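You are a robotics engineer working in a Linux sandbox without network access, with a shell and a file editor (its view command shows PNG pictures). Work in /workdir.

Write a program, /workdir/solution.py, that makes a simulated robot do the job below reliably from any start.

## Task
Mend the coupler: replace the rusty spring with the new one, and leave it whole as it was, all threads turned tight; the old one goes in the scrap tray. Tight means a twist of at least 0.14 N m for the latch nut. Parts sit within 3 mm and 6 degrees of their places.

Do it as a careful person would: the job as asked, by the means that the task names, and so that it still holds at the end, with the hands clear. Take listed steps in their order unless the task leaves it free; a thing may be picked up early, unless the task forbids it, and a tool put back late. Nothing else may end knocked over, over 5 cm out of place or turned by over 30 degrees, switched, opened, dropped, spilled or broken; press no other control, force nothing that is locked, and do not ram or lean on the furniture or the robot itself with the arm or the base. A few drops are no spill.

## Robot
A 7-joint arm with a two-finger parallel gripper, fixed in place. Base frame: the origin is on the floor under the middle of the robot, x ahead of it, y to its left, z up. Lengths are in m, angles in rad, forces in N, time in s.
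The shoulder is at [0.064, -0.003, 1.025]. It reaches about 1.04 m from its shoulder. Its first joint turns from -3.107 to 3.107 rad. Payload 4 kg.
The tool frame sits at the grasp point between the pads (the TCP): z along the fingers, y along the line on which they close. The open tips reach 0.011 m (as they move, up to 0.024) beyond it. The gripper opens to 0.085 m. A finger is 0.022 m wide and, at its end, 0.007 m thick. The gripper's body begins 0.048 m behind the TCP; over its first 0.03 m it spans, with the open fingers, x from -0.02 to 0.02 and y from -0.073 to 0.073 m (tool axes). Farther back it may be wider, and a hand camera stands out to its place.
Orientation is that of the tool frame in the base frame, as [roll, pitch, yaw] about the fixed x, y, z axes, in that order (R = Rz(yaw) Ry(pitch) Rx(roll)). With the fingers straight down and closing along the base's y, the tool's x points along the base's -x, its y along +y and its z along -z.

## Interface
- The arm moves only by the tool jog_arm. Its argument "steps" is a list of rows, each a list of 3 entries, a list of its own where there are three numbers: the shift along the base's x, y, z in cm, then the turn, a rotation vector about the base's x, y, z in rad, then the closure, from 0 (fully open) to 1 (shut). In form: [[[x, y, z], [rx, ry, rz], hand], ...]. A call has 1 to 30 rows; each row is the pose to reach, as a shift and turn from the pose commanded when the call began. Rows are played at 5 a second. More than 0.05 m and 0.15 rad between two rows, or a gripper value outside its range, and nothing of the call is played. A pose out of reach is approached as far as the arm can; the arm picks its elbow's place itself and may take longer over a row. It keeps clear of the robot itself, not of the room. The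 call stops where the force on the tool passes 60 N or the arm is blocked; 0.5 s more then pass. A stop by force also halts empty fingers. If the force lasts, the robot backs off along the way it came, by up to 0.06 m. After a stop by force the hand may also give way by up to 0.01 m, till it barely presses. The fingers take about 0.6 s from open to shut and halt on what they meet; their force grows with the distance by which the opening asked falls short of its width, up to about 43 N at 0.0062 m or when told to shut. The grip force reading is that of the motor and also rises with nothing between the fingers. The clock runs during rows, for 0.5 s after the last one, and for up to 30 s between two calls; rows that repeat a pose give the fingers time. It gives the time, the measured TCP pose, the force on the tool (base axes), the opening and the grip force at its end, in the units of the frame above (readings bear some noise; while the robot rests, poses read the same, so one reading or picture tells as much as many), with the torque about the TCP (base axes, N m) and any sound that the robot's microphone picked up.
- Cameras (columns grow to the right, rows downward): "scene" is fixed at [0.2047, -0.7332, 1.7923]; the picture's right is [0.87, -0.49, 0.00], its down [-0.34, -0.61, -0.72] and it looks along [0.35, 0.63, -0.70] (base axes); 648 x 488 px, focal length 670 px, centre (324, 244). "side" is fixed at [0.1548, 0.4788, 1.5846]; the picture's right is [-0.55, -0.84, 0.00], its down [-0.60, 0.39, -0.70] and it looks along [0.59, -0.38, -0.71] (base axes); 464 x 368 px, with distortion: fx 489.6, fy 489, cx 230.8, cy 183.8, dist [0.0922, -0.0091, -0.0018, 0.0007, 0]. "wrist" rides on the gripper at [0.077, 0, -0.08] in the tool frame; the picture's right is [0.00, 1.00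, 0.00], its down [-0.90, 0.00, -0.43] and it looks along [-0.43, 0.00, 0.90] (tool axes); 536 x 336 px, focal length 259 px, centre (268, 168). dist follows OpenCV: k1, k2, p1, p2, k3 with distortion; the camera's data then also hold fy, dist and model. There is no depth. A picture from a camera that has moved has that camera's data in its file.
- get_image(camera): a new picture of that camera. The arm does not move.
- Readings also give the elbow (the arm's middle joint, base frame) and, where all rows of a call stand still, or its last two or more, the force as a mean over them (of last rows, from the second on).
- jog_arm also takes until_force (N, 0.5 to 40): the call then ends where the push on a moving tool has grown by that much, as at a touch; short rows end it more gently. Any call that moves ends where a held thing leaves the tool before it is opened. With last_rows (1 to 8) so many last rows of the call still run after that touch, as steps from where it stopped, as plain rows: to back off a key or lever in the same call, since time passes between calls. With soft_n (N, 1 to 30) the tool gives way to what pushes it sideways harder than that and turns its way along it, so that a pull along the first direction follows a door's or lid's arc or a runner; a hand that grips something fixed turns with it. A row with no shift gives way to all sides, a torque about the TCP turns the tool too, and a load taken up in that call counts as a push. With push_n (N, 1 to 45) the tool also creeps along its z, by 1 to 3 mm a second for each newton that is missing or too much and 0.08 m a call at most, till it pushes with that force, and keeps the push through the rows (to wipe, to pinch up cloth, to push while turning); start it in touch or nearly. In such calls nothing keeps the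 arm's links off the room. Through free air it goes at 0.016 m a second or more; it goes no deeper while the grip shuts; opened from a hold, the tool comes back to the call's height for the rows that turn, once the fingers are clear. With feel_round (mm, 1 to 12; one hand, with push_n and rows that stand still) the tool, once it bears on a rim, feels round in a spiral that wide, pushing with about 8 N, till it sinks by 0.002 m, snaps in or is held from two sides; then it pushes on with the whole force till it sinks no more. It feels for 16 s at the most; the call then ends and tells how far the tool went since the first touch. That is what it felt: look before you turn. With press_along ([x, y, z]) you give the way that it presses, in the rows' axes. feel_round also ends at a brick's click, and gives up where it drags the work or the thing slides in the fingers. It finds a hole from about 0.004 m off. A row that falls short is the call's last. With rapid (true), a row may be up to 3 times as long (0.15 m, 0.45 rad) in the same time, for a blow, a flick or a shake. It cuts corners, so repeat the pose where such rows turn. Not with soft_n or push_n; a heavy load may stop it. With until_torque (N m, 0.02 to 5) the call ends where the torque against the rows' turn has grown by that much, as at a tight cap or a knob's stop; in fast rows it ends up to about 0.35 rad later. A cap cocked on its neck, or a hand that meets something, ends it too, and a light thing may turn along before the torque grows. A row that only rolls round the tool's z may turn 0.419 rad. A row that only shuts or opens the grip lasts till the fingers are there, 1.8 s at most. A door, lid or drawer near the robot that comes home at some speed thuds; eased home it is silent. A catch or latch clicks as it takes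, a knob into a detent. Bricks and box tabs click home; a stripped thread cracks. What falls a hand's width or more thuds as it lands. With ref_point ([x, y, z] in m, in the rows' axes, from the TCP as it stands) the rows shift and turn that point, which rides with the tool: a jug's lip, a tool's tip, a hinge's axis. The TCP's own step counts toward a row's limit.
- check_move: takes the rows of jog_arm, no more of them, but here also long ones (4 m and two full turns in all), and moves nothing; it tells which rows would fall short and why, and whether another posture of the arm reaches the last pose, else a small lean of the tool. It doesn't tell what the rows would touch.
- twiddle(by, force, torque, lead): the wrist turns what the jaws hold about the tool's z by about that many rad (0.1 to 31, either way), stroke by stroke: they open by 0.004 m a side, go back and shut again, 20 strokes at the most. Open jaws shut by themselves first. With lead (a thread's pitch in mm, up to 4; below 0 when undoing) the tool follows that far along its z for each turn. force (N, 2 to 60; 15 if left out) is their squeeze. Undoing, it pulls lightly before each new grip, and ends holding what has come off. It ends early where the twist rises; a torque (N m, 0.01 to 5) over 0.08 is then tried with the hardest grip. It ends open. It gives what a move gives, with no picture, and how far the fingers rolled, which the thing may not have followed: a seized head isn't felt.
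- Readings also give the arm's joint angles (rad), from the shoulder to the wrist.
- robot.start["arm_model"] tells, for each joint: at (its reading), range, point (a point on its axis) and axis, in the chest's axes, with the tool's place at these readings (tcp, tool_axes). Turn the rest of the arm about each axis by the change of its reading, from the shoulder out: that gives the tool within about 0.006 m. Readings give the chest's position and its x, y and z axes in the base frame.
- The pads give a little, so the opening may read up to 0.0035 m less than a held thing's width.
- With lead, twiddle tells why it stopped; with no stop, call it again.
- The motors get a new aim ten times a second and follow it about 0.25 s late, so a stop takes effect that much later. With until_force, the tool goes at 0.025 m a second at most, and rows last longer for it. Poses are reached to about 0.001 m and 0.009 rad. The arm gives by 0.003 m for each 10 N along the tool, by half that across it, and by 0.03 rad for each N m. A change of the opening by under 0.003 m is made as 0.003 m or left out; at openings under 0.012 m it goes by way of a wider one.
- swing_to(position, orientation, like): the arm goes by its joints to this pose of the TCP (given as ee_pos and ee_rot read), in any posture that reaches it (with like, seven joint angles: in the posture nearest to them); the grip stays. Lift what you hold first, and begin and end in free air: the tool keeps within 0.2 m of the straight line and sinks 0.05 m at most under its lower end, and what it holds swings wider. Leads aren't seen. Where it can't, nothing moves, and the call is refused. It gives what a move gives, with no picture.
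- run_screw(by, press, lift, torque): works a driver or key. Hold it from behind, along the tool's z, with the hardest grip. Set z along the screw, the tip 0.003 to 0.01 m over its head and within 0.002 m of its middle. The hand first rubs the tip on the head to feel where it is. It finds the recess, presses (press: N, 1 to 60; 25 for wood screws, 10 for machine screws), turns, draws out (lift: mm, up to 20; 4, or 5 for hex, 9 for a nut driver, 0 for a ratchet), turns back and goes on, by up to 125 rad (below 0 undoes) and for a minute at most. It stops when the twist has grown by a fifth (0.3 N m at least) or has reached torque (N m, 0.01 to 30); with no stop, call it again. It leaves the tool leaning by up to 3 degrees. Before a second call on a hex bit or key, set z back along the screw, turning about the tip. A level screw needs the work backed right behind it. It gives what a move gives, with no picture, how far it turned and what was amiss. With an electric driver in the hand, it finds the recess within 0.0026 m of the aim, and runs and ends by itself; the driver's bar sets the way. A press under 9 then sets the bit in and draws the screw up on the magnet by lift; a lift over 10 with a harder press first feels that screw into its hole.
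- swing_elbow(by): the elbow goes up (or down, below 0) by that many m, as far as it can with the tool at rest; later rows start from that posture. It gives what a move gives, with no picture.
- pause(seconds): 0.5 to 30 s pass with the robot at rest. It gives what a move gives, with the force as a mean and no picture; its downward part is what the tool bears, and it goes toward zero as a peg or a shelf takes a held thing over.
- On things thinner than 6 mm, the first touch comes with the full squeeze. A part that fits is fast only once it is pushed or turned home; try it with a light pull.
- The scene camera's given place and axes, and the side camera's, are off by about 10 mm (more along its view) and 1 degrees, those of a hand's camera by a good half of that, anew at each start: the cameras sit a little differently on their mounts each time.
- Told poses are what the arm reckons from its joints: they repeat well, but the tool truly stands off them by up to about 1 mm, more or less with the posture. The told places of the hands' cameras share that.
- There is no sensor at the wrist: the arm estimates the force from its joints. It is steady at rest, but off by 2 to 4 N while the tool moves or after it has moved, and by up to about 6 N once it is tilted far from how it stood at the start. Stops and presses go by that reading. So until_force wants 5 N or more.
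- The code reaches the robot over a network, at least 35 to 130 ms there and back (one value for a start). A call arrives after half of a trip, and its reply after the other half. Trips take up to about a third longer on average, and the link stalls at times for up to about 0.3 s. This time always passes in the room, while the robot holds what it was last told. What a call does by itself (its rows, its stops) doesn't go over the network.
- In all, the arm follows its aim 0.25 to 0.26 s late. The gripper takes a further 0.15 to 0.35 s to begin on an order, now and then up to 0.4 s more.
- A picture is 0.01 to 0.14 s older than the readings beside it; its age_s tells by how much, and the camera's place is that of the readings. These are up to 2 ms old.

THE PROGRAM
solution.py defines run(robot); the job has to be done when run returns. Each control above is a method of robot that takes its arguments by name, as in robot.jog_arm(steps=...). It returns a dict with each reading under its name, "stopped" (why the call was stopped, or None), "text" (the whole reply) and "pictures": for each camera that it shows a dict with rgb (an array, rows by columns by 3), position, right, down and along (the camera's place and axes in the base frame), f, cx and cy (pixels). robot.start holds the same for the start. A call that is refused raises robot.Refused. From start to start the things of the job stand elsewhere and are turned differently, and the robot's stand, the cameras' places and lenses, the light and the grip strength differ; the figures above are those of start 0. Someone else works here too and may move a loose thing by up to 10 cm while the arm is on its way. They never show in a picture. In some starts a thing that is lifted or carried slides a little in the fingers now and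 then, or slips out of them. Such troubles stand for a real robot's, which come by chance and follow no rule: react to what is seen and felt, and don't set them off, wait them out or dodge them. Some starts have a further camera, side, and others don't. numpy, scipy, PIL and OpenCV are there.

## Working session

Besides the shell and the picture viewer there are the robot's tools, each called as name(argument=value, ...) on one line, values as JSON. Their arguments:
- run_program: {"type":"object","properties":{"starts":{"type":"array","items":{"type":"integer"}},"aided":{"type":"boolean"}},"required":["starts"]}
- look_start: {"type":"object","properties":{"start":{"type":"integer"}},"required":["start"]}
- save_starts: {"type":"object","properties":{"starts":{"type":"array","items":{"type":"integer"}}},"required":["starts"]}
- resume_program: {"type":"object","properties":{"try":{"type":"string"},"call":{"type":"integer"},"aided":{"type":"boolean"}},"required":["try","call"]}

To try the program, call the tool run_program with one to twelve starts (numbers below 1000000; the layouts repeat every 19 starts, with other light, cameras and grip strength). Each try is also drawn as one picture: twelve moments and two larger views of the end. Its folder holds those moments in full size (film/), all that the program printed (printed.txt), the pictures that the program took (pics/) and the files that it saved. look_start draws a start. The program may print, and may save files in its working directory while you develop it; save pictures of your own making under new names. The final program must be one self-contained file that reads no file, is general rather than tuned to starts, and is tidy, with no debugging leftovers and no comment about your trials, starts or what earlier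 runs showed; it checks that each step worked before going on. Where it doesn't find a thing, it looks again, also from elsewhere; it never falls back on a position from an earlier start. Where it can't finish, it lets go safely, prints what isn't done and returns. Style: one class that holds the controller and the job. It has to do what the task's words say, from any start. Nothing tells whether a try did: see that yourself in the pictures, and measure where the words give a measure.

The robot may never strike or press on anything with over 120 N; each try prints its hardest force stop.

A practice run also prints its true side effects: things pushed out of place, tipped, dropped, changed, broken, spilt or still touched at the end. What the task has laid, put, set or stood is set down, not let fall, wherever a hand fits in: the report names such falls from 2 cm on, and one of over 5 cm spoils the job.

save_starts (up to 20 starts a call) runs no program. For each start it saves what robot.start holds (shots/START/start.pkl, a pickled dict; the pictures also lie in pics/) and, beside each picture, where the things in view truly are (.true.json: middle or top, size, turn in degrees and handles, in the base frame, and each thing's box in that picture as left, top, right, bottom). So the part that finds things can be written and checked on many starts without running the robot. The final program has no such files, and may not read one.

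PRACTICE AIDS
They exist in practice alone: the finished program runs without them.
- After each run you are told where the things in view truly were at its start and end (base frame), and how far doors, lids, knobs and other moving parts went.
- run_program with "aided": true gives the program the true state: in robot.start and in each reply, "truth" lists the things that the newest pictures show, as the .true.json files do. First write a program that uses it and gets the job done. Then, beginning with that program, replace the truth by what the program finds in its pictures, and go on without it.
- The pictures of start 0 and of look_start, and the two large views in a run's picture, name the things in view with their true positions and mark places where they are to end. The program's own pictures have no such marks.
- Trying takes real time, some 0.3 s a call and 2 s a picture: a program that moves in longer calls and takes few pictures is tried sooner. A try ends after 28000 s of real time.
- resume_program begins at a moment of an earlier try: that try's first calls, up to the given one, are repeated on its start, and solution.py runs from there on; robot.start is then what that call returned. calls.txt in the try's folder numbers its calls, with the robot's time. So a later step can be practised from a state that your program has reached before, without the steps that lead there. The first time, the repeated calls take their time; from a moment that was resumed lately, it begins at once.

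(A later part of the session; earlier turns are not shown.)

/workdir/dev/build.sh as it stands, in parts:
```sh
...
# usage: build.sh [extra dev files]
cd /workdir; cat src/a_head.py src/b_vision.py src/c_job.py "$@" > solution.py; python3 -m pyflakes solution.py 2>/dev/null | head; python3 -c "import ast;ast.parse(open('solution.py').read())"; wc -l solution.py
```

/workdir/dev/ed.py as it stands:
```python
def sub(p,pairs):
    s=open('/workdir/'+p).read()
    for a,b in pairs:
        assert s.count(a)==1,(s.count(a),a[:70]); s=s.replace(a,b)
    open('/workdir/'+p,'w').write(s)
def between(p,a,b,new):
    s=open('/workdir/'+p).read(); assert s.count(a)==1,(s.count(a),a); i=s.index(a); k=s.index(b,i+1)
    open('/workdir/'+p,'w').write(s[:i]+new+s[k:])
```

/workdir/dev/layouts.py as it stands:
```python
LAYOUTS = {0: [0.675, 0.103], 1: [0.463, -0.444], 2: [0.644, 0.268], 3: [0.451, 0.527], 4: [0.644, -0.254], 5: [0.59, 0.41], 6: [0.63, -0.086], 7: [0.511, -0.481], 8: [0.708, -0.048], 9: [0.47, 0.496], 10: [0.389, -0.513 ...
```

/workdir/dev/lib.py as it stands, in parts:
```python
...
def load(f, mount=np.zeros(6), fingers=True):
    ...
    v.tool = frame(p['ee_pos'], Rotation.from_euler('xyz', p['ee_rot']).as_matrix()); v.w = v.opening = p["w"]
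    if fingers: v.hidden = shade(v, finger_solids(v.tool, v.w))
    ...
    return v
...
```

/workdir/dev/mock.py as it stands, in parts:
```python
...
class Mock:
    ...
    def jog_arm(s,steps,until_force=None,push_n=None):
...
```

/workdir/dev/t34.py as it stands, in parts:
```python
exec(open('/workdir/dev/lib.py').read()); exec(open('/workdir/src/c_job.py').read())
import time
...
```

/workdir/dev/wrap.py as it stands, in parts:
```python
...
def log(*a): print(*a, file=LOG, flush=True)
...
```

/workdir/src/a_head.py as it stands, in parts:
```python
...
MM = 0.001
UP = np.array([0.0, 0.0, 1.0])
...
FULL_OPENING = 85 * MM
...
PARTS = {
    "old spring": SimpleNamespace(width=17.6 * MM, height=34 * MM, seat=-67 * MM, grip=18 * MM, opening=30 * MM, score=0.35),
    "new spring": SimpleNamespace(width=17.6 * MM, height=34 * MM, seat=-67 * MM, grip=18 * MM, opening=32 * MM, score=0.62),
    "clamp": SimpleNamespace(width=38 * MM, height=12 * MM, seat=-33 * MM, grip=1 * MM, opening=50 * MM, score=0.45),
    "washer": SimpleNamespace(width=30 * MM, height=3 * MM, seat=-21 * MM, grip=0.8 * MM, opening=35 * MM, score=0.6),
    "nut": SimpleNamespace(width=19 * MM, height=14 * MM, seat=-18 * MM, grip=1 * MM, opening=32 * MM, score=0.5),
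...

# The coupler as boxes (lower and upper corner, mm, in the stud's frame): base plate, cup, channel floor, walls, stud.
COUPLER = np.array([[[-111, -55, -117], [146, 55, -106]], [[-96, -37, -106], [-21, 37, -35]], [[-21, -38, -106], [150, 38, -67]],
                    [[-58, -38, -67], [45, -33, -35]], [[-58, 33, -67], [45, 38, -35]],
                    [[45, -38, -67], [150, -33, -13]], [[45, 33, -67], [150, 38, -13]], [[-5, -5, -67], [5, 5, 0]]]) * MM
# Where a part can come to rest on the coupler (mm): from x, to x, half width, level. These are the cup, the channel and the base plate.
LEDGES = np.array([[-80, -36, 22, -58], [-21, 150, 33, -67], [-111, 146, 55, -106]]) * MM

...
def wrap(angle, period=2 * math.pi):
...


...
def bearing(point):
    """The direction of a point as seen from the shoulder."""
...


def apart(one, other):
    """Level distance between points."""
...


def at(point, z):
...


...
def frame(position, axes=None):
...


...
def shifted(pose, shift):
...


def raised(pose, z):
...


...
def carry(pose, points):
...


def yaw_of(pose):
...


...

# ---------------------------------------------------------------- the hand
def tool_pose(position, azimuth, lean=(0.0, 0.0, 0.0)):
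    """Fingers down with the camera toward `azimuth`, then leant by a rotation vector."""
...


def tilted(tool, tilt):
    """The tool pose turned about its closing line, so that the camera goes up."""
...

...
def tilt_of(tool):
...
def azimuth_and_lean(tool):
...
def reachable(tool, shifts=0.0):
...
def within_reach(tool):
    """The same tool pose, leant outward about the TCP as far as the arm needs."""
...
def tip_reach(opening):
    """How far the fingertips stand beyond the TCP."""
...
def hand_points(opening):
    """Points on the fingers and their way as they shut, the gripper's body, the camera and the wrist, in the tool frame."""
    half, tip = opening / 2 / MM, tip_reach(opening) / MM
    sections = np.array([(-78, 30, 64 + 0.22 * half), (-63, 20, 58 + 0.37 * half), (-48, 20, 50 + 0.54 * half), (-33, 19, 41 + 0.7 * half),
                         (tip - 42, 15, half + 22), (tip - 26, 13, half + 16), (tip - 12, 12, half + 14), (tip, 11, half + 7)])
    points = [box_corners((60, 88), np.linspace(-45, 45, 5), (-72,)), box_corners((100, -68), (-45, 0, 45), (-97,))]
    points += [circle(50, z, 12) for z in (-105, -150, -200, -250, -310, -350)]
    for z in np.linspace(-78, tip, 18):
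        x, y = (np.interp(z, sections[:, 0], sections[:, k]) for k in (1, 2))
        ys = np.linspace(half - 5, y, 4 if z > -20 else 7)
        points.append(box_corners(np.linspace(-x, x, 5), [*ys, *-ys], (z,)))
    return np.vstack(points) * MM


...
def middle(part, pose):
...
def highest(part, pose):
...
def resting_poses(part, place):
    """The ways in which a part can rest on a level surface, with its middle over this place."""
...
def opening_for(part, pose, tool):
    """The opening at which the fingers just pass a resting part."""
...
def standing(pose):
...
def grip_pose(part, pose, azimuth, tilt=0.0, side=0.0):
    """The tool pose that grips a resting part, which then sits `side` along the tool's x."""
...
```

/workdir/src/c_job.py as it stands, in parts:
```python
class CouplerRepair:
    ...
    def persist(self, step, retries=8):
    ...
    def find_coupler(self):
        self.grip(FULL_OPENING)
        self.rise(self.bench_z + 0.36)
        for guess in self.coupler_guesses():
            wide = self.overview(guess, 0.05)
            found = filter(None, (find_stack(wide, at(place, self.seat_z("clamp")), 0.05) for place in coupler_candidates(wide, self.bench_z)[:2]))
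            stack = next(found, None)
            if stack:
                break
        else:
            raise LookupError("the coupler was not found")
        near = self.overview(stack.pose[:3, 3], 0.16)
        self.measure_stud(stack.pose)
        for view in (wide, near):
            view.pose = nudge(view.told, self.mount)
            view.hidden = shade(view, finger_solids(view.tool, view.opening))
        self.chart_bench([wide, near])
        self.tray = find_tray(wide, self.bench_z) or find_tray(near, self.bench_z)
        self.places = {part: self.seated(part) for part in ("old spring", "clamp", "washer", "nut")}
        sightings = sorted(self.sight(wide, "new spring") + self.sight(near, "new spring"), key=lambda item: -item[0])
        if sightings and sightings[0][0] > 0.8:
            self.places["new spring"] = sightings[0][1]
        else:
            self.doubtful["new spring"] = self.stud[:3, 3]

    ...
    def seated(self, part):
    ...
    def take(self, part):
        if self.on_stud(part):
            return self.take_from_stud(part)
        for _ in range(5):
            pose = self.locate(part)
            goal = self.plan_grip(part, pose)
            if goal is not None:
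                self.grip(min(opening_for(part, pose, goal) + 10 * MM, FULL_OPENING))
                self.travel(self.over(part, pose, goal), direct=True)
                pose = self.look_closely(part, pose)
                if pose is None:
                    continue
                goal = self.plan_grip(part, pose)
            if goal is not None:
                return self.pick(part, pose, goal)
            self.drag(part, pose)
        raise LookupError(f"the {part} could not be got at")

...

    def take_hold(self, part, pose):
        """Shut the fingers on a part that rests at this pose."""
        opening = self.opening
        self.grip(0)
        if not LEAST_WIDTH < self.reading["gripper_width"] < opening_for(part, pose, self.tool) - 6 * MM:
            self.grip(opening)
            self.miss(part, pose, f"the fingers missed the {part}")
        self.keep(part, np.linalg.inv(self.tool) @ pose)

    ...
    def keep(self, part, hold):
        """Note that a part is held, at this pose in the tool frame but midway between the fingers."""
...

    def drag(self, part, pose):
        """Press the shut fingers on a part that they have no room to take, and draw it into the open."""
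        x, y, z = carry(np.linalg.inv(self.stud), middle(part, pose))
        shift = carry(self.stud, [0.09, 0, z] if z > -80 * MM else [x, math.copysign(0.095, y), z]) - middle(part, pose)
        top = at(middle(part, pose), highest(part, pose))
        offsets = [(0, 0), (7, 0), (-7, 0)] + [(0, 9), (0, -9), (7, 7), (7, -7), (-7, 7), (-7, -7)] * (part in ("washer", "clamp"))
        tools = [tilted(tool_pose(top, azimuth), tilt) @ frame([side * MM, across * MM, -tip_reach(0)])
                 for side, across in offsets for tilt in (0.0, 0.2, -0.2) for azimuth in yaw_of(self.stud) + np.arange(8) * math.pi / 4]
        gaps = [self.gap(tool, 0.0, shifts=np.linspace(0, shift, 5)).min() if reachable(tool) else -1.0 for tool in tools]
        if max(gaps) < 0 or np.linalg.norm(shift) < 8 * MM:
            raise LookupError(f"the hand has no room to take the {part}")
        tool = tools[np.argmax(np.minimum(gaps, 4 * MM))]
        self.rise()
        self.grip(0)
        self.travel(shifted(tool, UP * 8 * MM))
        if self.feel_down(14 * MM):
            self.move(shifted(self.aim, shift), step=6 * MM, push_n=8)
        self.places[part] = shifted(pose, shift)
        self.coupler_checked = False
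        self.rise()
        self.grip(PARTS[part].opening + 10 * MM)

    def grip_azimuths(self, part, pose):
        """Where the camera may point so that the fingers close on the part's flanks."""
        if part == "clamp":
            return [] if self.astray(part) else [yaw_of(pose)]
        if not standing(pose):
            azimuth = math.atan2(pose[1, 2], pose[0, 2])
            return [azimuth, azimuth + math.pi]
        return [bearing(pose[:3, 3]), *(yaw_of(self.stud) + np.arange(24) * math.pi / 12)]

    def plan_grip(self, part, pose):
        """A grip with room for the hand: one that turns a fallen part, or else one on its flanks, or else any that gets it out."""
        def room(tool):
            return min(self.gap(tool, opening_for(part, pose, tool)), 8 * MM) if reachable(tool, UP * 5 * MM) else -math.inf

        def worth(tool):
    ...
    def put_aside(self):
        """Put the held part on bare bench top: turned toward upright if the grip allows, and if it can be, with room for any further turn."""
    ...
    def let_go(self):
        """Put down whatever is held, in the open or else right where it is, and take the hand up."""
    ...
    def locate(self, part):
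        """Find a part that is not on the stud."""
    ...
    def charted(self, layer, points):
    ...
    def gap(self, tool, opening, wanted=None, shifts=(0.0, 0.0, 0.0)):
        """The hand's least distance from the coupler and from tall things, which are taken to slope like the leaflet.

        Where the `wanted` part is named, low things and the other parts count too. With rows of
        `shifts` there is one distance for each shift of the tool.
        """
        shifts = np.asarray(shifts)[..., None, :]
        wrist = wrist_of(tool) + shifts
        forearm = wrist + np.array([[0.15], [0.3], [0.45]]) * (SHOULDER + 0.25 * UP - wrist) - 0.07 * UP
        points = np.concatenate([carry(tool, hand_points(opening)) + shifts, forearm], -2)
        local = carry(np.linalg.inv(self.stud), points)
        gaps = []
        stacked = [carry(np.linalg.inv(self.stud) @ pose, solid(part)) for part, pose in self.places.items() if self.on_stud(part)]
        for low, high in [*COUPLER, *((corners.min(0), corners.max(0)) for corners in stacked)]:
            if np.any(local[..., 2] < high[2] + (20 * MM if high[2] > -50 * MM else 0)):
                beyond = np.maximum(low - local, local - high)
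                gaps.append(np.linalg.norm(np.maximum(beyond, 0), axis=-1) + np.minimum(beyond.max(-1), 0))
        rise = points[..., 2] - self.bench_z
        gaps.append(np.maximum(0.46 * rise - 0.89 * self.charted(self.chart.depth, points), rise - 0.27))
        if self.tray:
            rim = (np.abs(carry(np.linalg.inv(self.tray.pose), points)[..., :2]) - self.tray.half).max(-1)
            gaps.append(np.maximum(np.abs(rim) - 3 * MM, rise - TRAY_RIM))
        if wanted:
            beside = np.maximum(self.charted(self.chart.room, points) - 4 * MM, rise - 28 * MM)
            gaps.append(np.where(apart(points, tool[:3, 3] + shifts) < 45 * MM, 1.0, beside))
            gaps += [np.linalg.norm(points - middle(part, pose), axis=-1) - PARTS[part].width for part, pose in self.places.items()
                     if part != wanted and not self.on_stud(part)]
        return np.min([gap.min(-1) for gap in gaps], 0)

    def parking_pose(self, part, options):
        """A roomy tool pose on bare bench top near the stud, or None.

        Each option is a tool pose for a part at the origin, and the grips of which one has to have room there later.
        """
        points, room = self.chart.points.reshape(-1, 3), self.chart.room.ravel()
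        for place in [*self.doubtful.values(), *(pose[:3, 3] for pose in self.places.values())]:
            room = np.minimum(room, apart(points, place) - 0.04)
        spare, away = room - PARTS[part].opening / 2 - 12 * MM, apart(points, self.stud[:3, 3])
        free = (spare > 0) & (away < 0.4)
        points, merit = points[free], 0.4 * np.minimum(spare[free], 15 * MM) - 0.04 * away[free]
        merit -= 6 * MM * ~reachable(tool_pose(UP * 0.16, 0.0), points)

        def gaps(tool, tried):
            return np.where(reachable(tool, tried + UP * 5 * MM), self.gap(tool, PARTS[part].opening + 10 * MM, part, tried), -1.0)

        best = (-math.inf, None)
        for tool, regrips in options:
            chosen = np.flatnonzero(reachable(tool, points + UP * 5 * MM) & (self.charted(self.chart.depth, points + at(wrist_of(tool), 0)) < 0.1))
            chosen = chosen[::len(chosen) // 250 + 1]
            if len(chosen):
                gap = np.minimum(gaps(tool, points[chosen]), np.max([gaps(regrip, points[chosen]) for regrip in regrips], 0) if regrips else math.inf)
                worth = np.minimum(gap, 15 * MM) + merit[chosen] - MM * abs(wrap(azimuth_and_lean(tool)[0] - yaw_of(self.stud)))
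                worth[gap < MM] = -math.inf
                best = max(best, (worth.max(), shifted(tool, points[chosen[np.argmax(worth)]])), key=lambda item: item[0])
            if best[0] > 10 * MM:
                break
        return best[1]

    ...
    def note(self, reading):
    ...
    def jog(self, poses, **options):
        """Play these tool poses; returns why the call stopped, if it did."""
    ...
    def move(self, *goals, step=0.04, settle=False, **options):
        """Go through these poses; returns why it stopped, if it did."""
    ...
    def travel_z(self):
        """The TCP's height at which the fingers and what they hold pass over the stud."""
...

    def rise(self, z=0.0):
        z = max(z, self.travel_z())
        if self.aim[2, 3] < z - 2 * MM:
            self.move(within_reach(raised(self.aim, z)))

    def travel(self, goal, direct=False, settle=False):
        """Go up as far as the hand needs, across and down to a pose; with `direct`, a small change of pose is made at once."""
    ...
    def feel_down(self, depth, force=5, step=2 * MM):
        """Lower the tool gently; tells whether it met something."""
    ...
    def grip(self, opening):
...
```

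View /workdir/v/a.png

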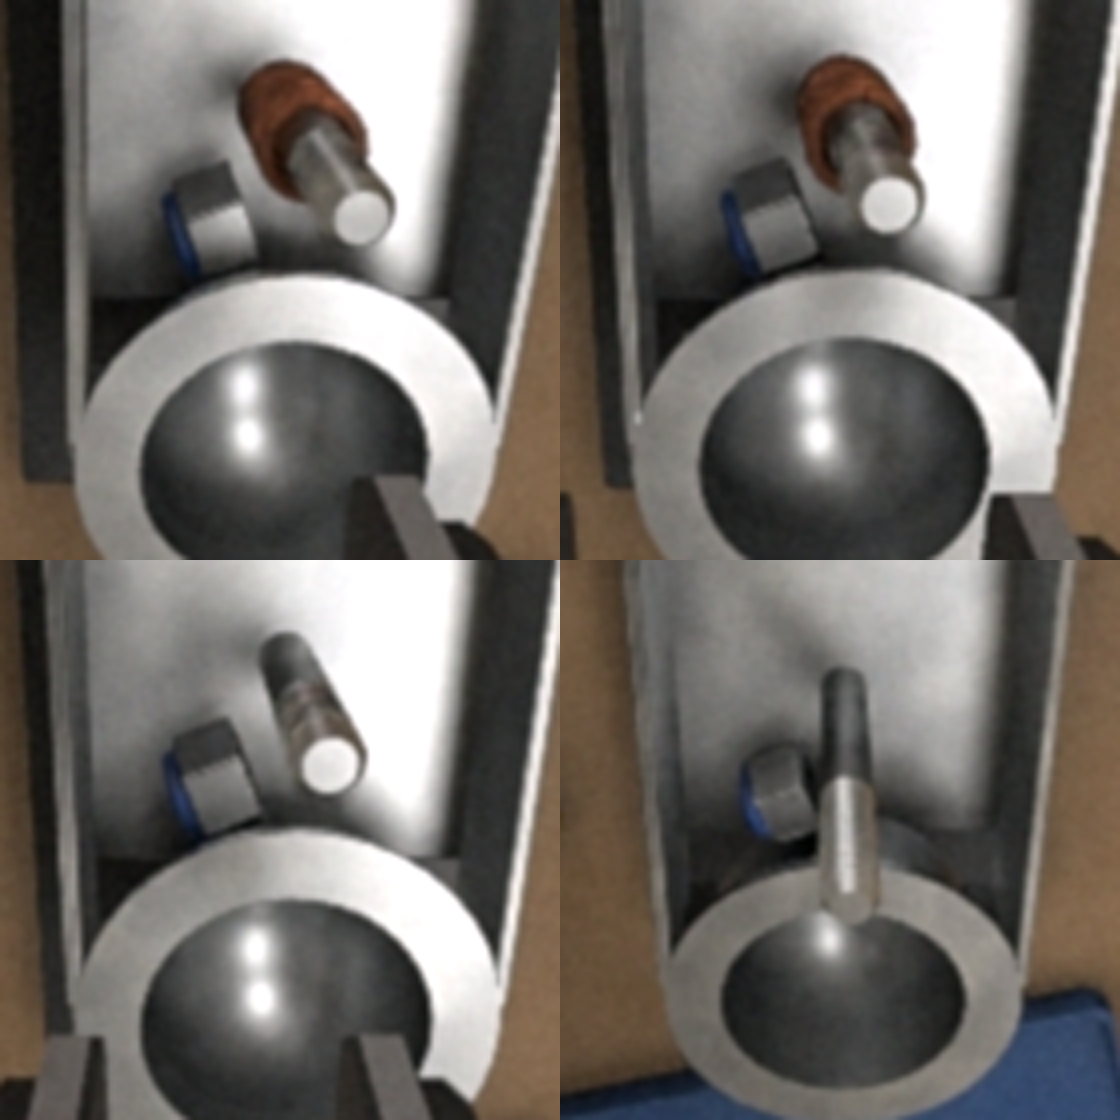

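```bash
cd /workdir && rm -rf src4 && cp -r src src4 && python3 - <<'E'
exec(open('/workdir/dev/ed.py').read())
sub('src/a_head.py',[
("""# The coupler as boxes (lower and upper corner, mm, in the stud's frame): base plate, cup, channel floor, walls, stud.
COUPLER = np.array([[[-111, -55, -117], [146, 55, -106]], [[-96, -37, -106], [-21, 37, -35]], [[-21, -38, -106], [150, 38, -67]],""",
"""# The coupler as boxes (lower and upper corner, mm, in the stud's frame): base plate, cup, channel floor, walls, stud.
COUPLER = np.array([[[-111, -55, -117], [146, 55, -106]], [[-95, -37, -106], [-21, 37, -35]], [[-33, -38, -106], [150, 38, -67]],"""),
("[[-80, -36, 22, -58], [-21, 150, 33, -67],","[[-80, -36, 22, -58], [-30, 150, 33, -67],"),
("""# ---------------------------------------------------------------- the hand
""",'''def outside(points, low, high):
    """How far points lie outside a box. One that is square in plan stands for the cylinder in it."""
    beyond = np.maximum(low - points, points - high)
    length, width, _ = high - low
    if abs(length - width) < 0.5 * MM:
        beyond = np.stack([apart(points, (low + high) / 2) - width / 2, beyond[..., 2]], -1)
    return np.linalg.norm(np.maximum(beyond, 0), axis=-1) + np.minimum(beyond.max(-1), 0)


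# ---------------------------------------------------------------- the hand
'''),
])
s=open('src/a_head.py').read().replace("high)])\n\n\n\ndef outside","high)])\n\n\ndef outside"); open('src/a_head.py','w').write(s)
sub('src/c_job.py',[
("""        self.rise(self.bench_z + 0.36)
        for guess""","""        self.unwind()
        for guess"""),
("""        gaps = []
        stacked""","""        stacked"""),
("""        for low, high in [*COUPLER, *((corners.min(0), corners.max(0)) for corners in stacked)]:
            if np.any(local[..., 2] < high[2] + (20 * MM if high[2] > -50 * MM else 0)):
                beyond = np.maximum(low - local, local - high)
                gaps.append(np.linalg.norm(np.maximum(beyond, 0), axis=-1) + np.minimum(beyond.max(-1), 0))
""","""        boxes = [*COUPLER, *((corners.min(0), corners.max(0)) for corners in stacked)]
        gaps = [outside(local, low, high) for low, high in boxes if local[..., 2].min() < high[2] + 20 * MM * (high[2] > -50 * MM)]
"""),
('''    def rise(self, z=0.0):''','''    def unwind(self):
        """Bring the arm, high above the bench, into the posture that has its elbow up and its joints in mid-range."""
        self.rise(self.bench_z + 0.42)
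        position = self.aim[:3, 3]
        orientation = Rotation.from_matrix(tool_pose(position, bearing(position))[:3, :3]).as_euler("xyz")
        with contextlib.suppress(self.robot.Refused):
            self.note(self.robot.swing_to(position=position.tolist(), orientation=orientation.tolist(),
                                          like=[bearing(position), 0.3, 0.0, 1.4, 0.0, 1.5, 0.0]))
            self.aim = self.tool

    def rise(self, z=0.0):'''),
])
between('src/c_job.py','    def drag(self, part, pose):','    def grip_azimuths(','''    def drag(self, part, pose):
        """Press the fingers on a part that they have no room to take, and draw it toward the open."""
        opening, tool, shift = self.plan_drag(part, pose)
        self.rise()
        self.grip(opening)
        self.travel(shifted(tool, UP * 8 * MM))
        if self.feel_down(14 * MM):
            self.move(shifted(self.aim, shift), step=6 * MM, push_n=8)
        self.places[part] = shifted(pose, shift)
        self.coupler_checked = False
        self.rise()
        self.grip(PARTS[part].opening + 10 * MM)

    def plan_drag(self, part, pose):
        """The opening, the tool pose and the shift for a drag: along the channel, or else out from before the stud, or off the base plate."""
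        centre, top = middle(part, pose), at(middle(part, pose), highest(part, pose))
        x, y, z = carry(np.linalg.inv(self.stud), centre)
        ends = [(0.09, 0), (0.06, y), (x, math.copysign(0.02, y))] if z > -80 * MM else [(x, math.copysign(0.095, y))]
        offsets = [(0, 0), (7, 0), (-7, 0), (0, 4), (0, -4), (11, 0), (-11, 0)]
        offsets += [(0, 9), (0, -9), (7, 7), (7, -7), (-7, 7), (-7, -7)] * (part in ("washer", "clamp"))
        presses = [(opening, tilted(tool_pose(top, azimuth), tilt) @ frame([side * MM, across * MM + (opening + 7 * MM) / 2 * (opening > 0), -tip_reach(opening)]))
                   for side, across in offsets for opening in np.array([0, 22, 30, 40, 60]) * MM
                   for tilt in (0.0, 0.2, -0.2) for azimuth in yaw_of(self.stud) + np.arange(8) * math.pi / 4]
        for shift in (carry(self.stud, [*end, z]) - centre for end in ends):
            gaps = [self.gap(tool, opening, shifts=np.linspace(0, shift, 7)).min() if reachable(tool) and self.gap(tool, opening) > 0 else -1.0
                    for opening, tool in presses]
            if max(gaps) > 0 and np.linalg.norm(shift) > 8 * MM:
                return *presses[np.argmax(np.minimum(gaps, 3 * MM))], shift
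        raise LookupError(f"the hand has no room to take the {part}")

''')
E
cat dev/ed.py; cat > dev/t35.py <<'E'
exec(open('/workdir/dev/lib.py').read()); exec(open('/workdir/src/c_job.py').read())
import time
class J(CouplerRepair):
    def __init__(s,r):
        s.__dict__.update(pickle.load(open(r+'/state.pk','rb'))); s.doubtful={}; s.misses=[]; s.held=None
j=J('runs/027_start102')
for spring in (1,0):
  for part,xy,k in (('nut',(-21,13),'side'),('nut',(-16,0),0),('nut',(-22,22),0),('nut',(-10,20),0),('nut',(0,21),'side'),('nut',(15,5),0),('new spring',(-10,22),'along'),('new spring',(-17,5),'side'),('new spring',(-22,22),0),('washer',(-19,17),0),('washer',(22,17),0)):
    j.places={'old spring':j.seated('old spring')} if spring else {}
    place=carry(j.stud,[xy[0]*MM,xy[1]*MM,-.067]); P=resting_poses(part,place)
    pose=P[k] if k==0 else max(P,key=lambda p:abs(p[:3,2]@j.stud[:3,1 if k=='side' else 0]))
    j.places[part]=pose; t=time.time()
    g=j.plan_grip(part,pose); o='grip %.1f'%(j.gap(g,opening_for(part,pose,g))*1000) if g is not None else 'nogrip'
    if g is None:
        try:
            w,tool,sh=j.plan_drag(part,pose); o+=' drag w%.0f az %.0f tilt %.1f'%(w*1000,math.degrees(wrap(azimuth_and_lean(tool)[0]-yaw_of(j.stud))),tilt_of(tool))+str(carry(np.linalg.inv(j.stud)@tool,UP*tip_reach(w))*1000)+str(sh@j.stud[:3,:3]*1000)+' gap %.1f'%(j.gap(tool,w,shifts=np.linspace(0,sh,7)).min()*1000)
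        except LookupError: o+=' NONE'
    print(spring,part,xy,k,o,'%.0fs'%(time.time()-t),flush=True)
E
python3 dev/t35.py
```

```text
def sub(p,pairs):
    s=open('/workdir/'+p).read()
    for a,b in pairs:
        assert s.count(a)==1,(s.count(a),a[:70]); s=s.replace(a,b)
    open('/workdir/'+p,'w').write(s)
def between(p,a,b,new):
    s=open('/workdir/'+p).read(); assert s.count(a)==1,(s.count(a),a); i=s.index(a); k=s.index(b,i+1)
    open('/workdir/'+p,'w').write(s[:i]+new+s[k:])
1 nut (-21, 13) side nogrip NONE 4s
1 nut (-16, 0) 0 nogrip NONE 5s
1 nut (-22, 22) 0 nogrip NONE 5s
1 nut (-10, 20) 0 nogrip drag w60 az 0 tilt 0.0[  1.  -13.5 -53. ][100. -20.   0.] gap 0.5 3s
1 nut (0, 21) side nogrip drag w30 az 180 tilt 0.2[ 10.78  39.5  -50.18][60.  0.  0.] gap 0.1 3s
1 nut (15, 5) 0 nogrip drag w0 az 0 tilt 0.0[ 26.   5. -53.][75. -5.  0.] gap 3.1 2s
1 new spring (-10, 22) along nogrip NONE 4s
1 new spring (-17, 5) side nogrip NONE 3s
1 new spring (-22, 22) 0 nogrip drag w0 az 90 tilt 0.0[-22.  29. -33.][112. -22.   0.] gap 2.0 7s
1 washer (-19, 17) 0 nogrip NONE 9s
1 washer (22, 17) 0 nogrip drag w60 az 180 tilt 0.2[ 22.   50.5 -64. ][ 68. -17.   0.] gap 3.3 4s
0 nut (-21, 13) side nogrip NONE 4s
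0 nut (-16, 0) 0 nogrip NONE 5s
0 nut (-22, 22) 0 nogrip NONE 4s
0 nut (-10, 20) 0 nogrip drag w60 az 0 tilt -0.2[-10.  -13.5 -53. ][100. -20.   0.] gap 0.5 3s
0 nut (0, 21) side nogrip drag w60 az 0 tilt -0.2[ -0.  -16.5 -48. ][ 90. -21.   0.] gap 1.5 2s
0 nut (15, 5) 0 nogrip drag w60 az 0 tilt -0.2[ 21.86 -28.5  -54.39][75. -5.  0.] gap 5.3 2s
0 new spring (-10, 22) along nogrip drag w60 az 0 tilt -0.2[-10.  -15.5 -49.4][100. -22.   0.] gap 0.8 2s
0 new spring (-17, 5) side nogrip NONE 4s
0 new spring (-22, 22) 0 nogrip drag w0 az 90 tilt 0.0[-22.  29. -33.][112. -22.   0.] gap 2.0 7s
0 washer (-19, 17) 0 nogrip drag w60 az 0 tilt 0.0[ -8.  -16.5 -64. ][109. -17.   0.] gap 0.2 4s
0 washer (22, 17) 0 nogrip drag w60 az 180 tilt 0.2[ 22.   50.5 -64. ][ 68. -17.   0.] gap 3.3 4s
```

```bash
cd /workdir && python3 - <<'E'
exec(open('/workdir/dev/ed.py').read())
sub('src/a_head.py',[
('"""Points on the fingers and their way as they shut, the gripper\'s body,','"""Points on the fingers, the gripper\'s body,'),
("ys = np.linspace(half - 5, y, 4 if z > -20 else 7)","ys = np.linspace(half, y, 4 if z > -20 else 7)"),
])
sub('src/c_job.py',[
("""            return min(self.gap(tool, opening_for(part, pose, tool)), 8 * MM) if reachable(tool, UP * 5 * MM) else -math.inf
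""","""            opening = opening_for(part, pose, tool)
            gap = self.gap(tool, opening) if reachable(tool, UP * 5 * MM) else -math.inf
            return min(gap, self.gap(tool, opening - 10 * MM), 8 * MM) if gap > 0 else gap
"""),
("""        offsets = [(0, 0), (7, 0), (-7, 0), (0, 4), (0, -4), (11, 0), (-11, 0)]
        offsets += [(0, 9), (0, -9), (7, 7), (7, -7), (-7, 7), (-7, -7)] * (part in ("washer", "clamp"))
""","""        spread = {"nut": 3, "washer": 9, "clamp": 9}.get(part, 1)
        offsets = sorted(itertools.product((0, 6, -6, 9 + spread, -9 - spread), (0, 2 + spread, -2 - spread)), key=np.linalg.norm)
"""),
])
E
python3 dev/t35.py
```

```text
1 nut (-21, 13) side nogrip drag w60 az 0 tilt 0.0[ -9.  -15.5 -48. ][111. -13.   0.] gap 2.8 4s
1 nut (-16, 0) 0 nogrip NONE 9s
1 nut (-22, 22) 0 nogrip drag w60 az 0 tilt 0.0[-10.  -16.5 -53. ][112. -22.   0.] gap 1.1 4s
1 nut (-10, 20) 0 nogrip drag w60 az 0 tilt 0.0[-10.  -13.5 -53. ][100. -20.   0.] gap 1.8 5s
1 nut (0, 21) side nogrip drag w60 az 0 tilt 0.0[  6.  -17.5 -48. ][ 90. -21.   0.] gap 3.7 5s
1 nut (15, 5) 0 nogrip drag w0 az 0 tilt 0.0[ 27.   5. -53.][75. -5.  0.] gap 4.1 5s
1 new spring (-10, 22) along nogrip drag w60 az 0 tilt 0.0[ -4.  -14.5 -49.4][100. -22.   0.] gap 3.1 4s
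1 new spring (-17, 5) side nogrip NONE 9s
1 new spring (-22, 22) 0 nogrip drag w60 az 0 tilt -0.2[-22.  -11.5 -33. ][112. -22.   0.] gap 3.1 13s
1 washer (-19, 17) 0 nogrip drag w60 az 0 tilt 0.2[ -1.36 -16.5  -60.42][109. -17.   0.] gap 1.2 4s
1 washer (22, 17) 0 nogrip drag w40 az 180 tilt 0.2[ 22.   40.5 -64. ][ 68. -17.   0.] gap 3.3 5s
0 nut (-21, 13) side nogrip drag w60 az 0 tilt 0.0[ -9.  -15.5 -48. ][111. -13.   0.] gap 2.8 3s
0 nut (-16, 0) 0 nogrip NONE 7s
0 nut (-22, 22) 0 nogrip drag w60 az 0 tilt -0.2[-10.24 -16.5  -55.38][112. -22.   0.] gap 1.2 4s
0 nut (-10, 20) 0 nogrip drag w60 az 0 tilt 0.0[ -4.  -18.5 -53. ][100. -20.   0.] gap 3.2 4s
0 nut (0, 21) side nogrip drag w60 az 0 tilt 0.0[ -0.  -17.5 -48. ][ 90. -21.   0.] gap 4.0 4s
0 nut (15, 5) 0 nogrip drag w60 az 0 tilt -0.2[ 20.88 -28.5  -54.19][75. -5.  0.] gap 5.2 4s
0 new spring (-10, 22) along nogrip drag w60 az 0 tilt 0.0[ -4.  -14.5 -49.4][100. -22.   0.] gap 3.8 4s
0 new spring (-17, 5) side nogrip NONE 7s
0 new spring (-22, 22) 0 nogrip drag w60 az 0 tilt -0.2[-22.  -11.5 -33. ][112. -22.   0.] gap 3.1 11s
0 washer (-19, 17) 0 nogrip drag w60 az 0 tilt 0.2[ -1.36 -16.5  -60.42][109. -17.   0.] gap 1.2 4s
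0 washer (22, 17) 0 nogrip drag w40 az 180 tilt 0.2[ 22.   40.5 -64. ][ 68. -17.   0.] gap 3.3 4s
```

```bash
cd /workdir && python3 - <<'E'
exec(open('/workdir/dev/ed.py').read())
sub('src/a_head.py',[
("""# Where a part can come to rest""","""# The middle of the bowl's rim, in the cup.
BOWL = np.array([-58, 0, -35]) * MM
# Where a part can come to rest"""),
])
sub('src/c_job.py',[
("""            pose = self.locate(part)
            goal = self.plan_grip(part, pose)
""","""            pose = self.locate(part)
            if part not in ("clamp", "washer") and apart(middle(part, pose), carry(self.stud, BOWL)) < 20 * MM:
                return self.scoop(part, pose)
            goal = self.plan_grip(part, pose)
"""),
("""    def take_hold(self, part, pose):""",'''    def scoop(self, part, pose):
        """Take a part out of the bowl, whose slope lets the fingers sink only as they close."""
        azimuth = yaw_of(self.stud)
        if part != "nut" and not standing(pose):
            azimuth += wrap(self.grip_azimuths(part, pose)[0] - azimuth, math.pi)
        self.grip(PARTS[part].width + 15 * MM)
        self.travel(tool_pose(carry(self.stud, BOWL) + UP * (tip_reach(self.opening) + 14 * MM), azimuth))
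        for spare in (11 * MM, 7 * MM, 3 * MM):
            self.grip(PARTS[part].width + spare)
            self.feel_down(32 * MM, 6)
            self.move(shifted(self.aim, UP * MM))
        self.take_hold(part, pose)

    def take_hold(self, part, pose):'''),
("""        merit -= 6 * MM * ~reachable(tool_pose(UP * 0.16, 0.0), points)
""","""        merit -= 6 * MM * ~reachable(tool_pose(UP * 0.16, 0.0), points) + 0.1 * np.maximum(self.charted(self.chart.depth, points) + 0.08, 0)
"""),
])
E
cat > dev/t36.py <<'E'
exec(open('/workdir/dev/lib.py').read()); exec(open(sys.argv[1]+'/c_job.py').read())
import time
class J(CouplerRepair):
    def __init__(s,r):
        s.__dict__.update(pickle.load(open(r+'/state.pk','rb'))); s.doubtful={}; s.misses=[]; s.held=None; s.tilt=0.
    def set_down(s,goal): s.places[s.held]=goal@s.hold; s.held=None
for r in sys.argv[2:]:
    j=J(r); o=[]; t=time.time()
    for part in ('nut','clamp'):
        j.places[part]=pose=j.seated(part); j.tool=grip_pose(part,pose,yaw_of(pose)); j.keep(part,np.linalg.inv(j.tool)@pose); j.places.pop('washer',0) if part=='clamp' else 0
        j.put_aside(); p=j.places[part][:3,3]
        o.append('%s %s tall %.0f room %.0f'%(part,(carry(np.linalg.inv(j.stud),p)[:2]*1000).round(),-j.charted(j.chart.depth,p[None])[0]*1000,j.charted(j.chart.room,p[None])[0]*1000))
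    print(r[5:],*o,'%.0fs'%(time.time()-t),flush=True)
E
(python3 dev/t36.py src4 runs/02[467]*_start* > v/o1.txt &  python3 dev/t36.py src runs/02[467]*_start* > v/o2.txt; wait); paste -d'\n' v/o1.txt v/o2.txt
```

```text
024_start2 nut [  8. 118.] tall 48 room 48 clamp [151. 106.] tall 76 room 54 4s
024_start2 nut [-150.   64.] tall 82 room 44 clamp [151. 102.] tall 80 room 51 4s
024_start44 nut [ -15. -117.] tall 236 room 59 clamp [  74. -107.] tall 208 room 51 6s
024_start44 nut [ -15. -117.] tall 236 room 59 clamp [  74. -107.] tall 208 room 51 5s
024_start58 nut [143. 125.] tall 45 room 45 clamp [-65.  97.] tall 45 room 45 6s
024_start58 nut [184. 106.] tall 68 room 63 clamp [-15. -98.] tall 224 room 41 8s
024_start66 nut [ 89. 123.] tall 54 room 54 clamp [186. 201.] tall 52 room 52 1s
024_start66 nut [132. 123.] tall 71 room 45 clamp [ -44. -107.] tall 226 room 52 12s
026_start105 nut [ 151. -100.] tall 229 room 48 clamp [-64.  99.] tall 48 room 45 6s
026_start105 nut [ 151. -100.] tall 229 room 48 clamp [ 52. -93.] tall 233 room 40 7s
026_start108 nut [194.  95.] tall 59 room 49 clamp [-66.  98.] tall 52 room 44 6s
026_start108 nut [-122. -101.] tall 255 room 36 clamp [ -31. -107.] tall 259 room 52 14s
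026_start109 nut [-18. 119.] tall 60 room 60 clamp [ 81. 123.] tall 96 room 70 2s
026_start109 nut [ -43. -120.] tall 272 room 57 clamp [ 52. 128.] tall 80 room 75 2s
026_start99 nut [-55. 122.] tall 56 room 56 clamp [ 141. -124.] tall 256 room 69 1s
026_start99 nut [ 124. -125.] tall 260 room 69 clamp [-73. 118.] tall 64 room 56 1s
027_start102 nut [  1. 119.] tall 45 room 45 clamp [-89. 104.] tall 51 room 51 4s
027_start102 nut [-142.   77.] tall 76 room 43 clamp [-55. 105.] tall 54 room 54 4s
027_start111 nut [ 12. 123.] tall 64 room 64 clamp [104. 138.] tall 76 room 76 1s
027_start111 nut [ 88. 124.] tall 85 room 73 clamp [-16. 117.] tall 64 room 64 1s
027_start112 nut [ 43. 124.] tall 56 room 56 clamp [ -68. -125.] tall 272 room 63 1s
027_start112 nut [ -68. -125.] tall 272 room 63 clamp [125. 125.] tall 72 room 71 1s
027_start113 nut [-11. 124.] tall 72 room 70 clamp [-94. 151.] tall 72 room 48 1s
027_start113 nut [-45. 121.] tall 84 room 67 clamp [ 47. 107.] tall 68 room 52 5s
```

```bash
cd /workdir && python3 - <<'E'
exec(open('/workdir/dev/ed.py').read())
sub('src/c_job.py',[
("self.charted(self.chart.depth, points) + 0.08, 0)","self.charted(self.chart.depth, points) + 0.065, 0)"),
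("12 * MM, apart(points, self.stud[:3, 3])\n","12 * MM, apart(points, carry(self.stud, [0.04, 0, 0]))\n"),
])
E
(python3 dev/t36.py src runs/02[46]*_start* > v/o1.txt &  python3 dev/t36.py src runs/02[7]*_start* > v/o2.txt; wait); cat v/o1.txt v/o2.txt
cat > dev/e7.py <<'E'
# Parts dropped again and again at given places, to practise getting them out.
class Pit(Dev):
    def drop(self, part, x, y, spin):
        self.take(part)
        log('!! INJECT', part, x, y, spin)
        tool = tool_pose(at(carry(self.stud, [x * MM, y * MM, 0]), self.travel_z()), yaw_of(self.stud) + spin)
        self.travel(within_reach(tool)); self.move(within_reach(raised(tool, self.stud[2, 3] + 0.025 + 0.02 * ('spring' in part))))
        self.robot.jog_arm(steps=[[[0, 0, 0], [0, 0, 0], 1 - (self.reading['gripper_width'] + 0.003) / FULL_OPENING]])
        self.opening = 0.0
        try: self.jog([self.aim])
        except InterruptedError: self.let_go()
    def run(self):
        self.persist(self.find_coupler)
        layout = min(LAYOUTS, key=lambda k: apart(LAYOUTS[k] + [0], self.T['ball coupler']['centre'])); log('   layout', layout)
        steps, drops = PLAN[layout]
        for s in steps: self.persist(getattr(self, s))
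        for d in drops:
            if self.reading['time_s'] > UNTIL: break
            try:
                self.persist(functools.wraps(self.drop)(lambda: self.drop(*d))); self.persist(self.gather, 3); print('ok', d)
            except self.troubles as e:
                print('FAILED', d, e); log('FAILED', d, e); self.let_go(); break
    def note(self, reading):
        if reading['time_s'] > UNTIL + 100: raise SystemError('time')
        return super().note(reading)
def run(robot):
    try: Pit(robot).run()
    except SystemError: print('time')
    except Exception: log(traceback.format_exc()); print('CRASH', traceback.format_exc()[-300:])
E
cat > dev/plan.py <<'E'
UNTIL = 520
S, N = 'new spring', 'nut'
PLAN = {16: ([], [(S, -62, 5, 0), (S, -70, -10, 1), (S, -55, 12, 0), (S, -75, 0, 0), (S, -66, -14, 0), (S, -60, 0, 0), (S, -50, -8, 0)]),
        17: (['remove_nut'], [(N, -62, 5, 0), (N, -70, -10, 1), (N, -55, 12, 0), (N, -75, 0, 0)]),
        18: (['remove_nut', 'remove_clamp'], [(N, -18, 21, 0), (S, -16, -21, 0), (N, -10, -20, 1), (N, -22, 22, 0)]),
        0: (['remove_nut', 'remove_clamp', 'scrap_old_spring'], [(S, -16, 20, 0), (S, -60, 12, 0), (S, -22, -22, 0), (S, -70, -8, 0)])}
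E
dev/build.sh dev/wrap.py dev/layouts.py dev/plan.py dev/e7.py; python3 -c "print([s%19 for s in (35,36,37,38)])"
```

```text
024_start2 nut [ 88. 122.] tall 56 room 52 clamp [180. 126.] tall 60 room 51 6s
024_start44 nut [ -25. -125.] tall 240 room 67 clamp [  62. -107.] tall 216 room 49 9s
024_start58 nut [195. 112.] tall 63 room 62 clamp [ 50. -95.] tall 181 room 40 9s
024_start66 nut [102. 122.] tall 59 room 59 clamp [207. 209.] tall 68 room 68 1s
026_start105 nut [ 154. -103.] tall 227 room 52 clamp [ 66. -96.] tall 235 room 43 6s
026_start108 nut [195. 107.] tall 48 room 48 clamp [-82. -98.] tall 248 room 44 11s
026_start109 nut [  0. 118.] tall 68 room 66 clamp [110. 128.] tall 104 room 73 1s
026_start99 nut [ 141. -124.] tall 256 room 69 clamp [205.  58.] tall 64 room 58 1s
027_start102 nut [ 77. 125.] tall 45 room 45 clamp [-58. 102.] tall 57 room 51 10s
027_start111 nut [ 58. 126.] tall 76 room 74 clamp [140. 146.] tall 76 room 48 2s
027_start112 nut [ 72. 122.] tall 64 room 64 clamp [ -75. -126.] tall 272 room 56 3s
027_start113 nut [  5. 119.] tall 72 room 65 clamp [-94. 122.] tall 100 room 52 1s
1886 solution.py
[16, 17, 18, 0]
```

run_program(starts=[35,36,37,38], aided=true)

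```text
start 35: the program ran to its end; ended at 276 s after 209 calls; force stops 0; side effects: none; picture: runs/028_start35/film.png
truly, at the start (base frame, m): ball coupler middle [0.677, 0.045, 0.798], turned 71.0 degrees; new spring middle [0.605, -0.18, 0.761], turned 90.0 degrees; ball clamp middle [0.667, 0.018, 0.83], turned 71.0 degrees; latch washer middle [0.67, 0.027, 0.837], turned 71.0 degrees; latch nut middle [0.67, 0.027, 0.846], turned 71.0 degrees; rusty spring middle [0.67, 0.027, 0.807], turned 71.0 degrees; scrap top [0.669, 0.32, 0.744], turned 95.0 degrees; coupler leaflet middle [0.398, 0.055, 0.873], turned 87.0 degrees
truly, at the end (base frame, m): ball coupler middle [0.677, 0.045, 0.798], turned 71.0 degrees; new spring middle [0.654, -0.043, 0.817], turned 160.0 degrees; ball clamp middle [0.667, 0.018, 0.83], turned 71.0 degrees; latch washer middle [0.67, 0.027, 0.837], turned 71.0 degrees; latch nut middle [0.67, 0.027, 0.846], turned 71.0 degrees; rusty spring middle [0.67, 0.027, 0.807], turned 71.0 degrees; scrap top [0.669, 0.32, 0.744], turned 95.0 degrees; latch parts tray middle [0.65, -0.2, 0.746], turned 90.0 degrees; coupler leaflet middle [0.398, 0.055, 0.873], turned 87.0 degrees; blue bullet plug middle [0.623, -0.334, 0.746], turned -90.0 degrees; blue bullet plug middle [0.623, -0.366, 0.746], turned -90.0 degrees; blue test lead middle [0.496, -0.35, 0.742]; yellow bullet plug middle [0.623, -0.389, 0.746], turned -90.0 degrees; scrap tray middle [0.669, 0.32, 0.754], turned 95.0 degrees; yellow bullet plug middle [0.623, -0.421, 0.746], turned -90.0 degrees; leg eye middle [0.93, 0.18, 0.752], turned 85.0 degrees
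ok ('new spring', -62, 5, 0)
Trying again, since the fingers missed the new spring.
Trying again, since the fingers missed the new spring.
Trying again, since the fingers missed the new spring.
FAILED ('new spring', -70, -10, 1) the new spring was not found

start 36: the program ran to its end; ended at 621 s after 244 calls; force stops 0; side effects: none; picture: runs/028_start36/film.png
truly, at the start (base frame, m): ball coupler middle [0.648, 0.151, 0.798], turned 78.0 degrees; new spring middle [0.584, -0.09, 0.761], turned 93.0 degrees; ball clamp middle [0.642, 0.122, 0.83], turned 78.0 degrees; latch washer middle [0.644, 0.132, 0.837], turned 78.0 degrees; latch nut middle [0.644, 0.132, 0.846], turned 78.0 degrees; rusty spring middle [0.644, 0.132, 0.807], turned 78.0 degrees; scrap top [0.629, 0.428, 0.744], turned 103.0 degrees; coupler leaflet middle [0.385, 0.159, 0.873], turned 91.0 degrees; latch parts tray middle [0.63, -0.107, 0.746], turned 93.0 degrees; blue test lead middle [0.496, -0.25, 0.742]; blue bullet plug middle [0.623, -0.234, 0.746], turned -90.0 degrees; yellow test lead middle [0.496, -0.305, 0.742]
truly, at the end (base frame, m): ball coupler middle [0.648, 0.151, 0.798], turned 78.0 degrees; new spring middle [0.584, -0.09, 0.761], turned 93.0 degrees; ball clamp middle [0.55, 0.282, 0.746], turned 78.0 degrees; latch washer middle [0.552, 0.292, 0.753], turned 78.0 degrees; latch nut middle [0.626, 0.072, 0.807], turned 46.0 degrees; rusty spring middle [0.644, 0.132, 0.807], turned 78.0 degrees; scrap top [0.629, 0.428, 0.744], turned 103.0 degrees; coupler leaflet middle [0.385, 0.159, 0.873], turned 91.0 degrees; latch parts tray middle [0.63, -0.107, 0.746], turned 93.0 degrees; scrap tray middle [0.629, 0.428, 0.754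], turned 103.0 degrees; blue bullet plug middle [0.623, -0.234, 0.746], turned -90.0 degrees; blue test lead middle [0.496, -0.25, 0.742]; blue bullet plug middle [0.623, -0.266, 0.746], turned -90.0 degrees; yellow bullet plug middle [0.623, -0.289, 0.746], turned -90.0 degrees; yellow test lead middle [0.496, -0.305, 0.742]; leg eye middle [0.93, 0.28, 0.752], turned 85.0 degrees
Trying again, since the fingers missed the nut.
Trying again, since the fingers missed the nut.
Trying again, since the fingers missed the nut.
time

start 37: the program ran to its end; ended at 608 s after 224 calls; force stops 0; side effects: none; picture: runs/028_start37/film.png
truly, at the start (base frame, m): ball coupler middle [0.675, 0.273, 0.798], turned 106.0 degrees; new spring middle [0.599, 0.017, 0.761], turned 98.0 degrees; ball clamp middle [0.683, 0.245, 0.83], turned 106.0 degrees; latch washer middle [0.681, 0.254, 0.837], turned 106.0 degrees; latch nut middle [0.681, 0.254, 0.846], turned 106.0 degrees; rusty spring middle [0.681, 0.254, 0.807], turned 106.0 degrees; scrap top [0.652, 0.52, 0.744], turned 83.0 degrees; coupler leaflet middle [0.404, 0.276, 0.873], turned 87.0 degrees; tow bar swivel fork middle [-0.019, 0.788, 0.985], turned to -0.0 degrees (shut 0.0, open 90.0)
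truly, at the end (base frame, m): 
truly, parts that move: tow bar swivel fork turns from 0 (shut) to 90 (open) degrees: -0 at the start, -0 to -0 on the way, -0 at the end
Trying again, since the arm was held up (out of reach).
Trying again, since the arm was held up (out of reach).
Trying again, since the arm was held up (out of reach).
ok ('nut', -18, 21, 0)
Trying again, since the arm was held up (out of reach).
Trying again, since the arm was held up (out of reach).
ok ('new spring', -16, -21, 0)

start 38: the program ran to its end; ended at 588 s after 217 calls; force stops 0; side effects: none; picture: runs/028_start38/film.png
truly, at the start (base frame, m): ball coupler middle [0.675, 0.102, 0.798], turned -104.0 degrees; new spring middle [0.755, 0.335, 0.761], turned -93.0 degrees; ball clamp middle [0.682, 0.131, 0.83], turned -104.0 degrees; latch washer middle [0.68, 0.122, 0.837], turned -104.0 degrees; latch nut middle [0.68, 0.122, 0.846], turned -104.0 degrees; rusty spring middle [0.68, 0.122, 0.807], turned -104.0 degrees; scrap top [0.696, -0.165, 0.744], turned -88.0 degrees
truly, at the end (base frame, m): ball coupler middle [0.675, 0.102, 0.798], turned -103.0 degrees; new spring middle [0.571, 0.232, 0.749], turned 167.0 degrees; ball clamp middle [0.529, 0.063, 0.746], turned -103.0 degrees; latch washer middle [0.527, 0.054, 0.753], turned -103.0 degrees; latch nut middle [0.564, 0.15, 0.747], turned -74.0 degrees; rusty spring middle [0.695, -0.164, 0.761], turned -104.0 degrees; scrap top [0.696, -0.165, 0.744], turned -88.0 degrees; latch parts tray middle [0.711, 0.358, 0.746], turned -93.0 degrees; blue bullet plug middle [0.727, 0.484, 0.746], turned 90.0 degrees; blue bullet plug middle [0.727, 0.516, 0.746], turned 90.0 degrees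; leg eye middle [0.42, -0.03, 0.752], turned -95.0 degrees; yellow bullet plug middle [0.727, 0.539, 0.746], turned 90.0 degrees; yellow bullet plug middle [0.727, 0.571, 0.746], turned 90.0 degrees; white bullet plug middle [0.727, 0.594, 0.746], turned 90.0 degrees; blue test lead middle [0.854, 0.5, 0.742]; coupler leaflet middle [0.954, 0.1, 0.873], turned -89.0 degrees
Trying again, since the arm was held up (out of reach).
Trying again, since the arm was held up (out of reach).
ok ('new spring', -16, 20, 0)
Trying again, since the fingers missed the new spring.
ok ('new spring', -60, 12, 0)
```

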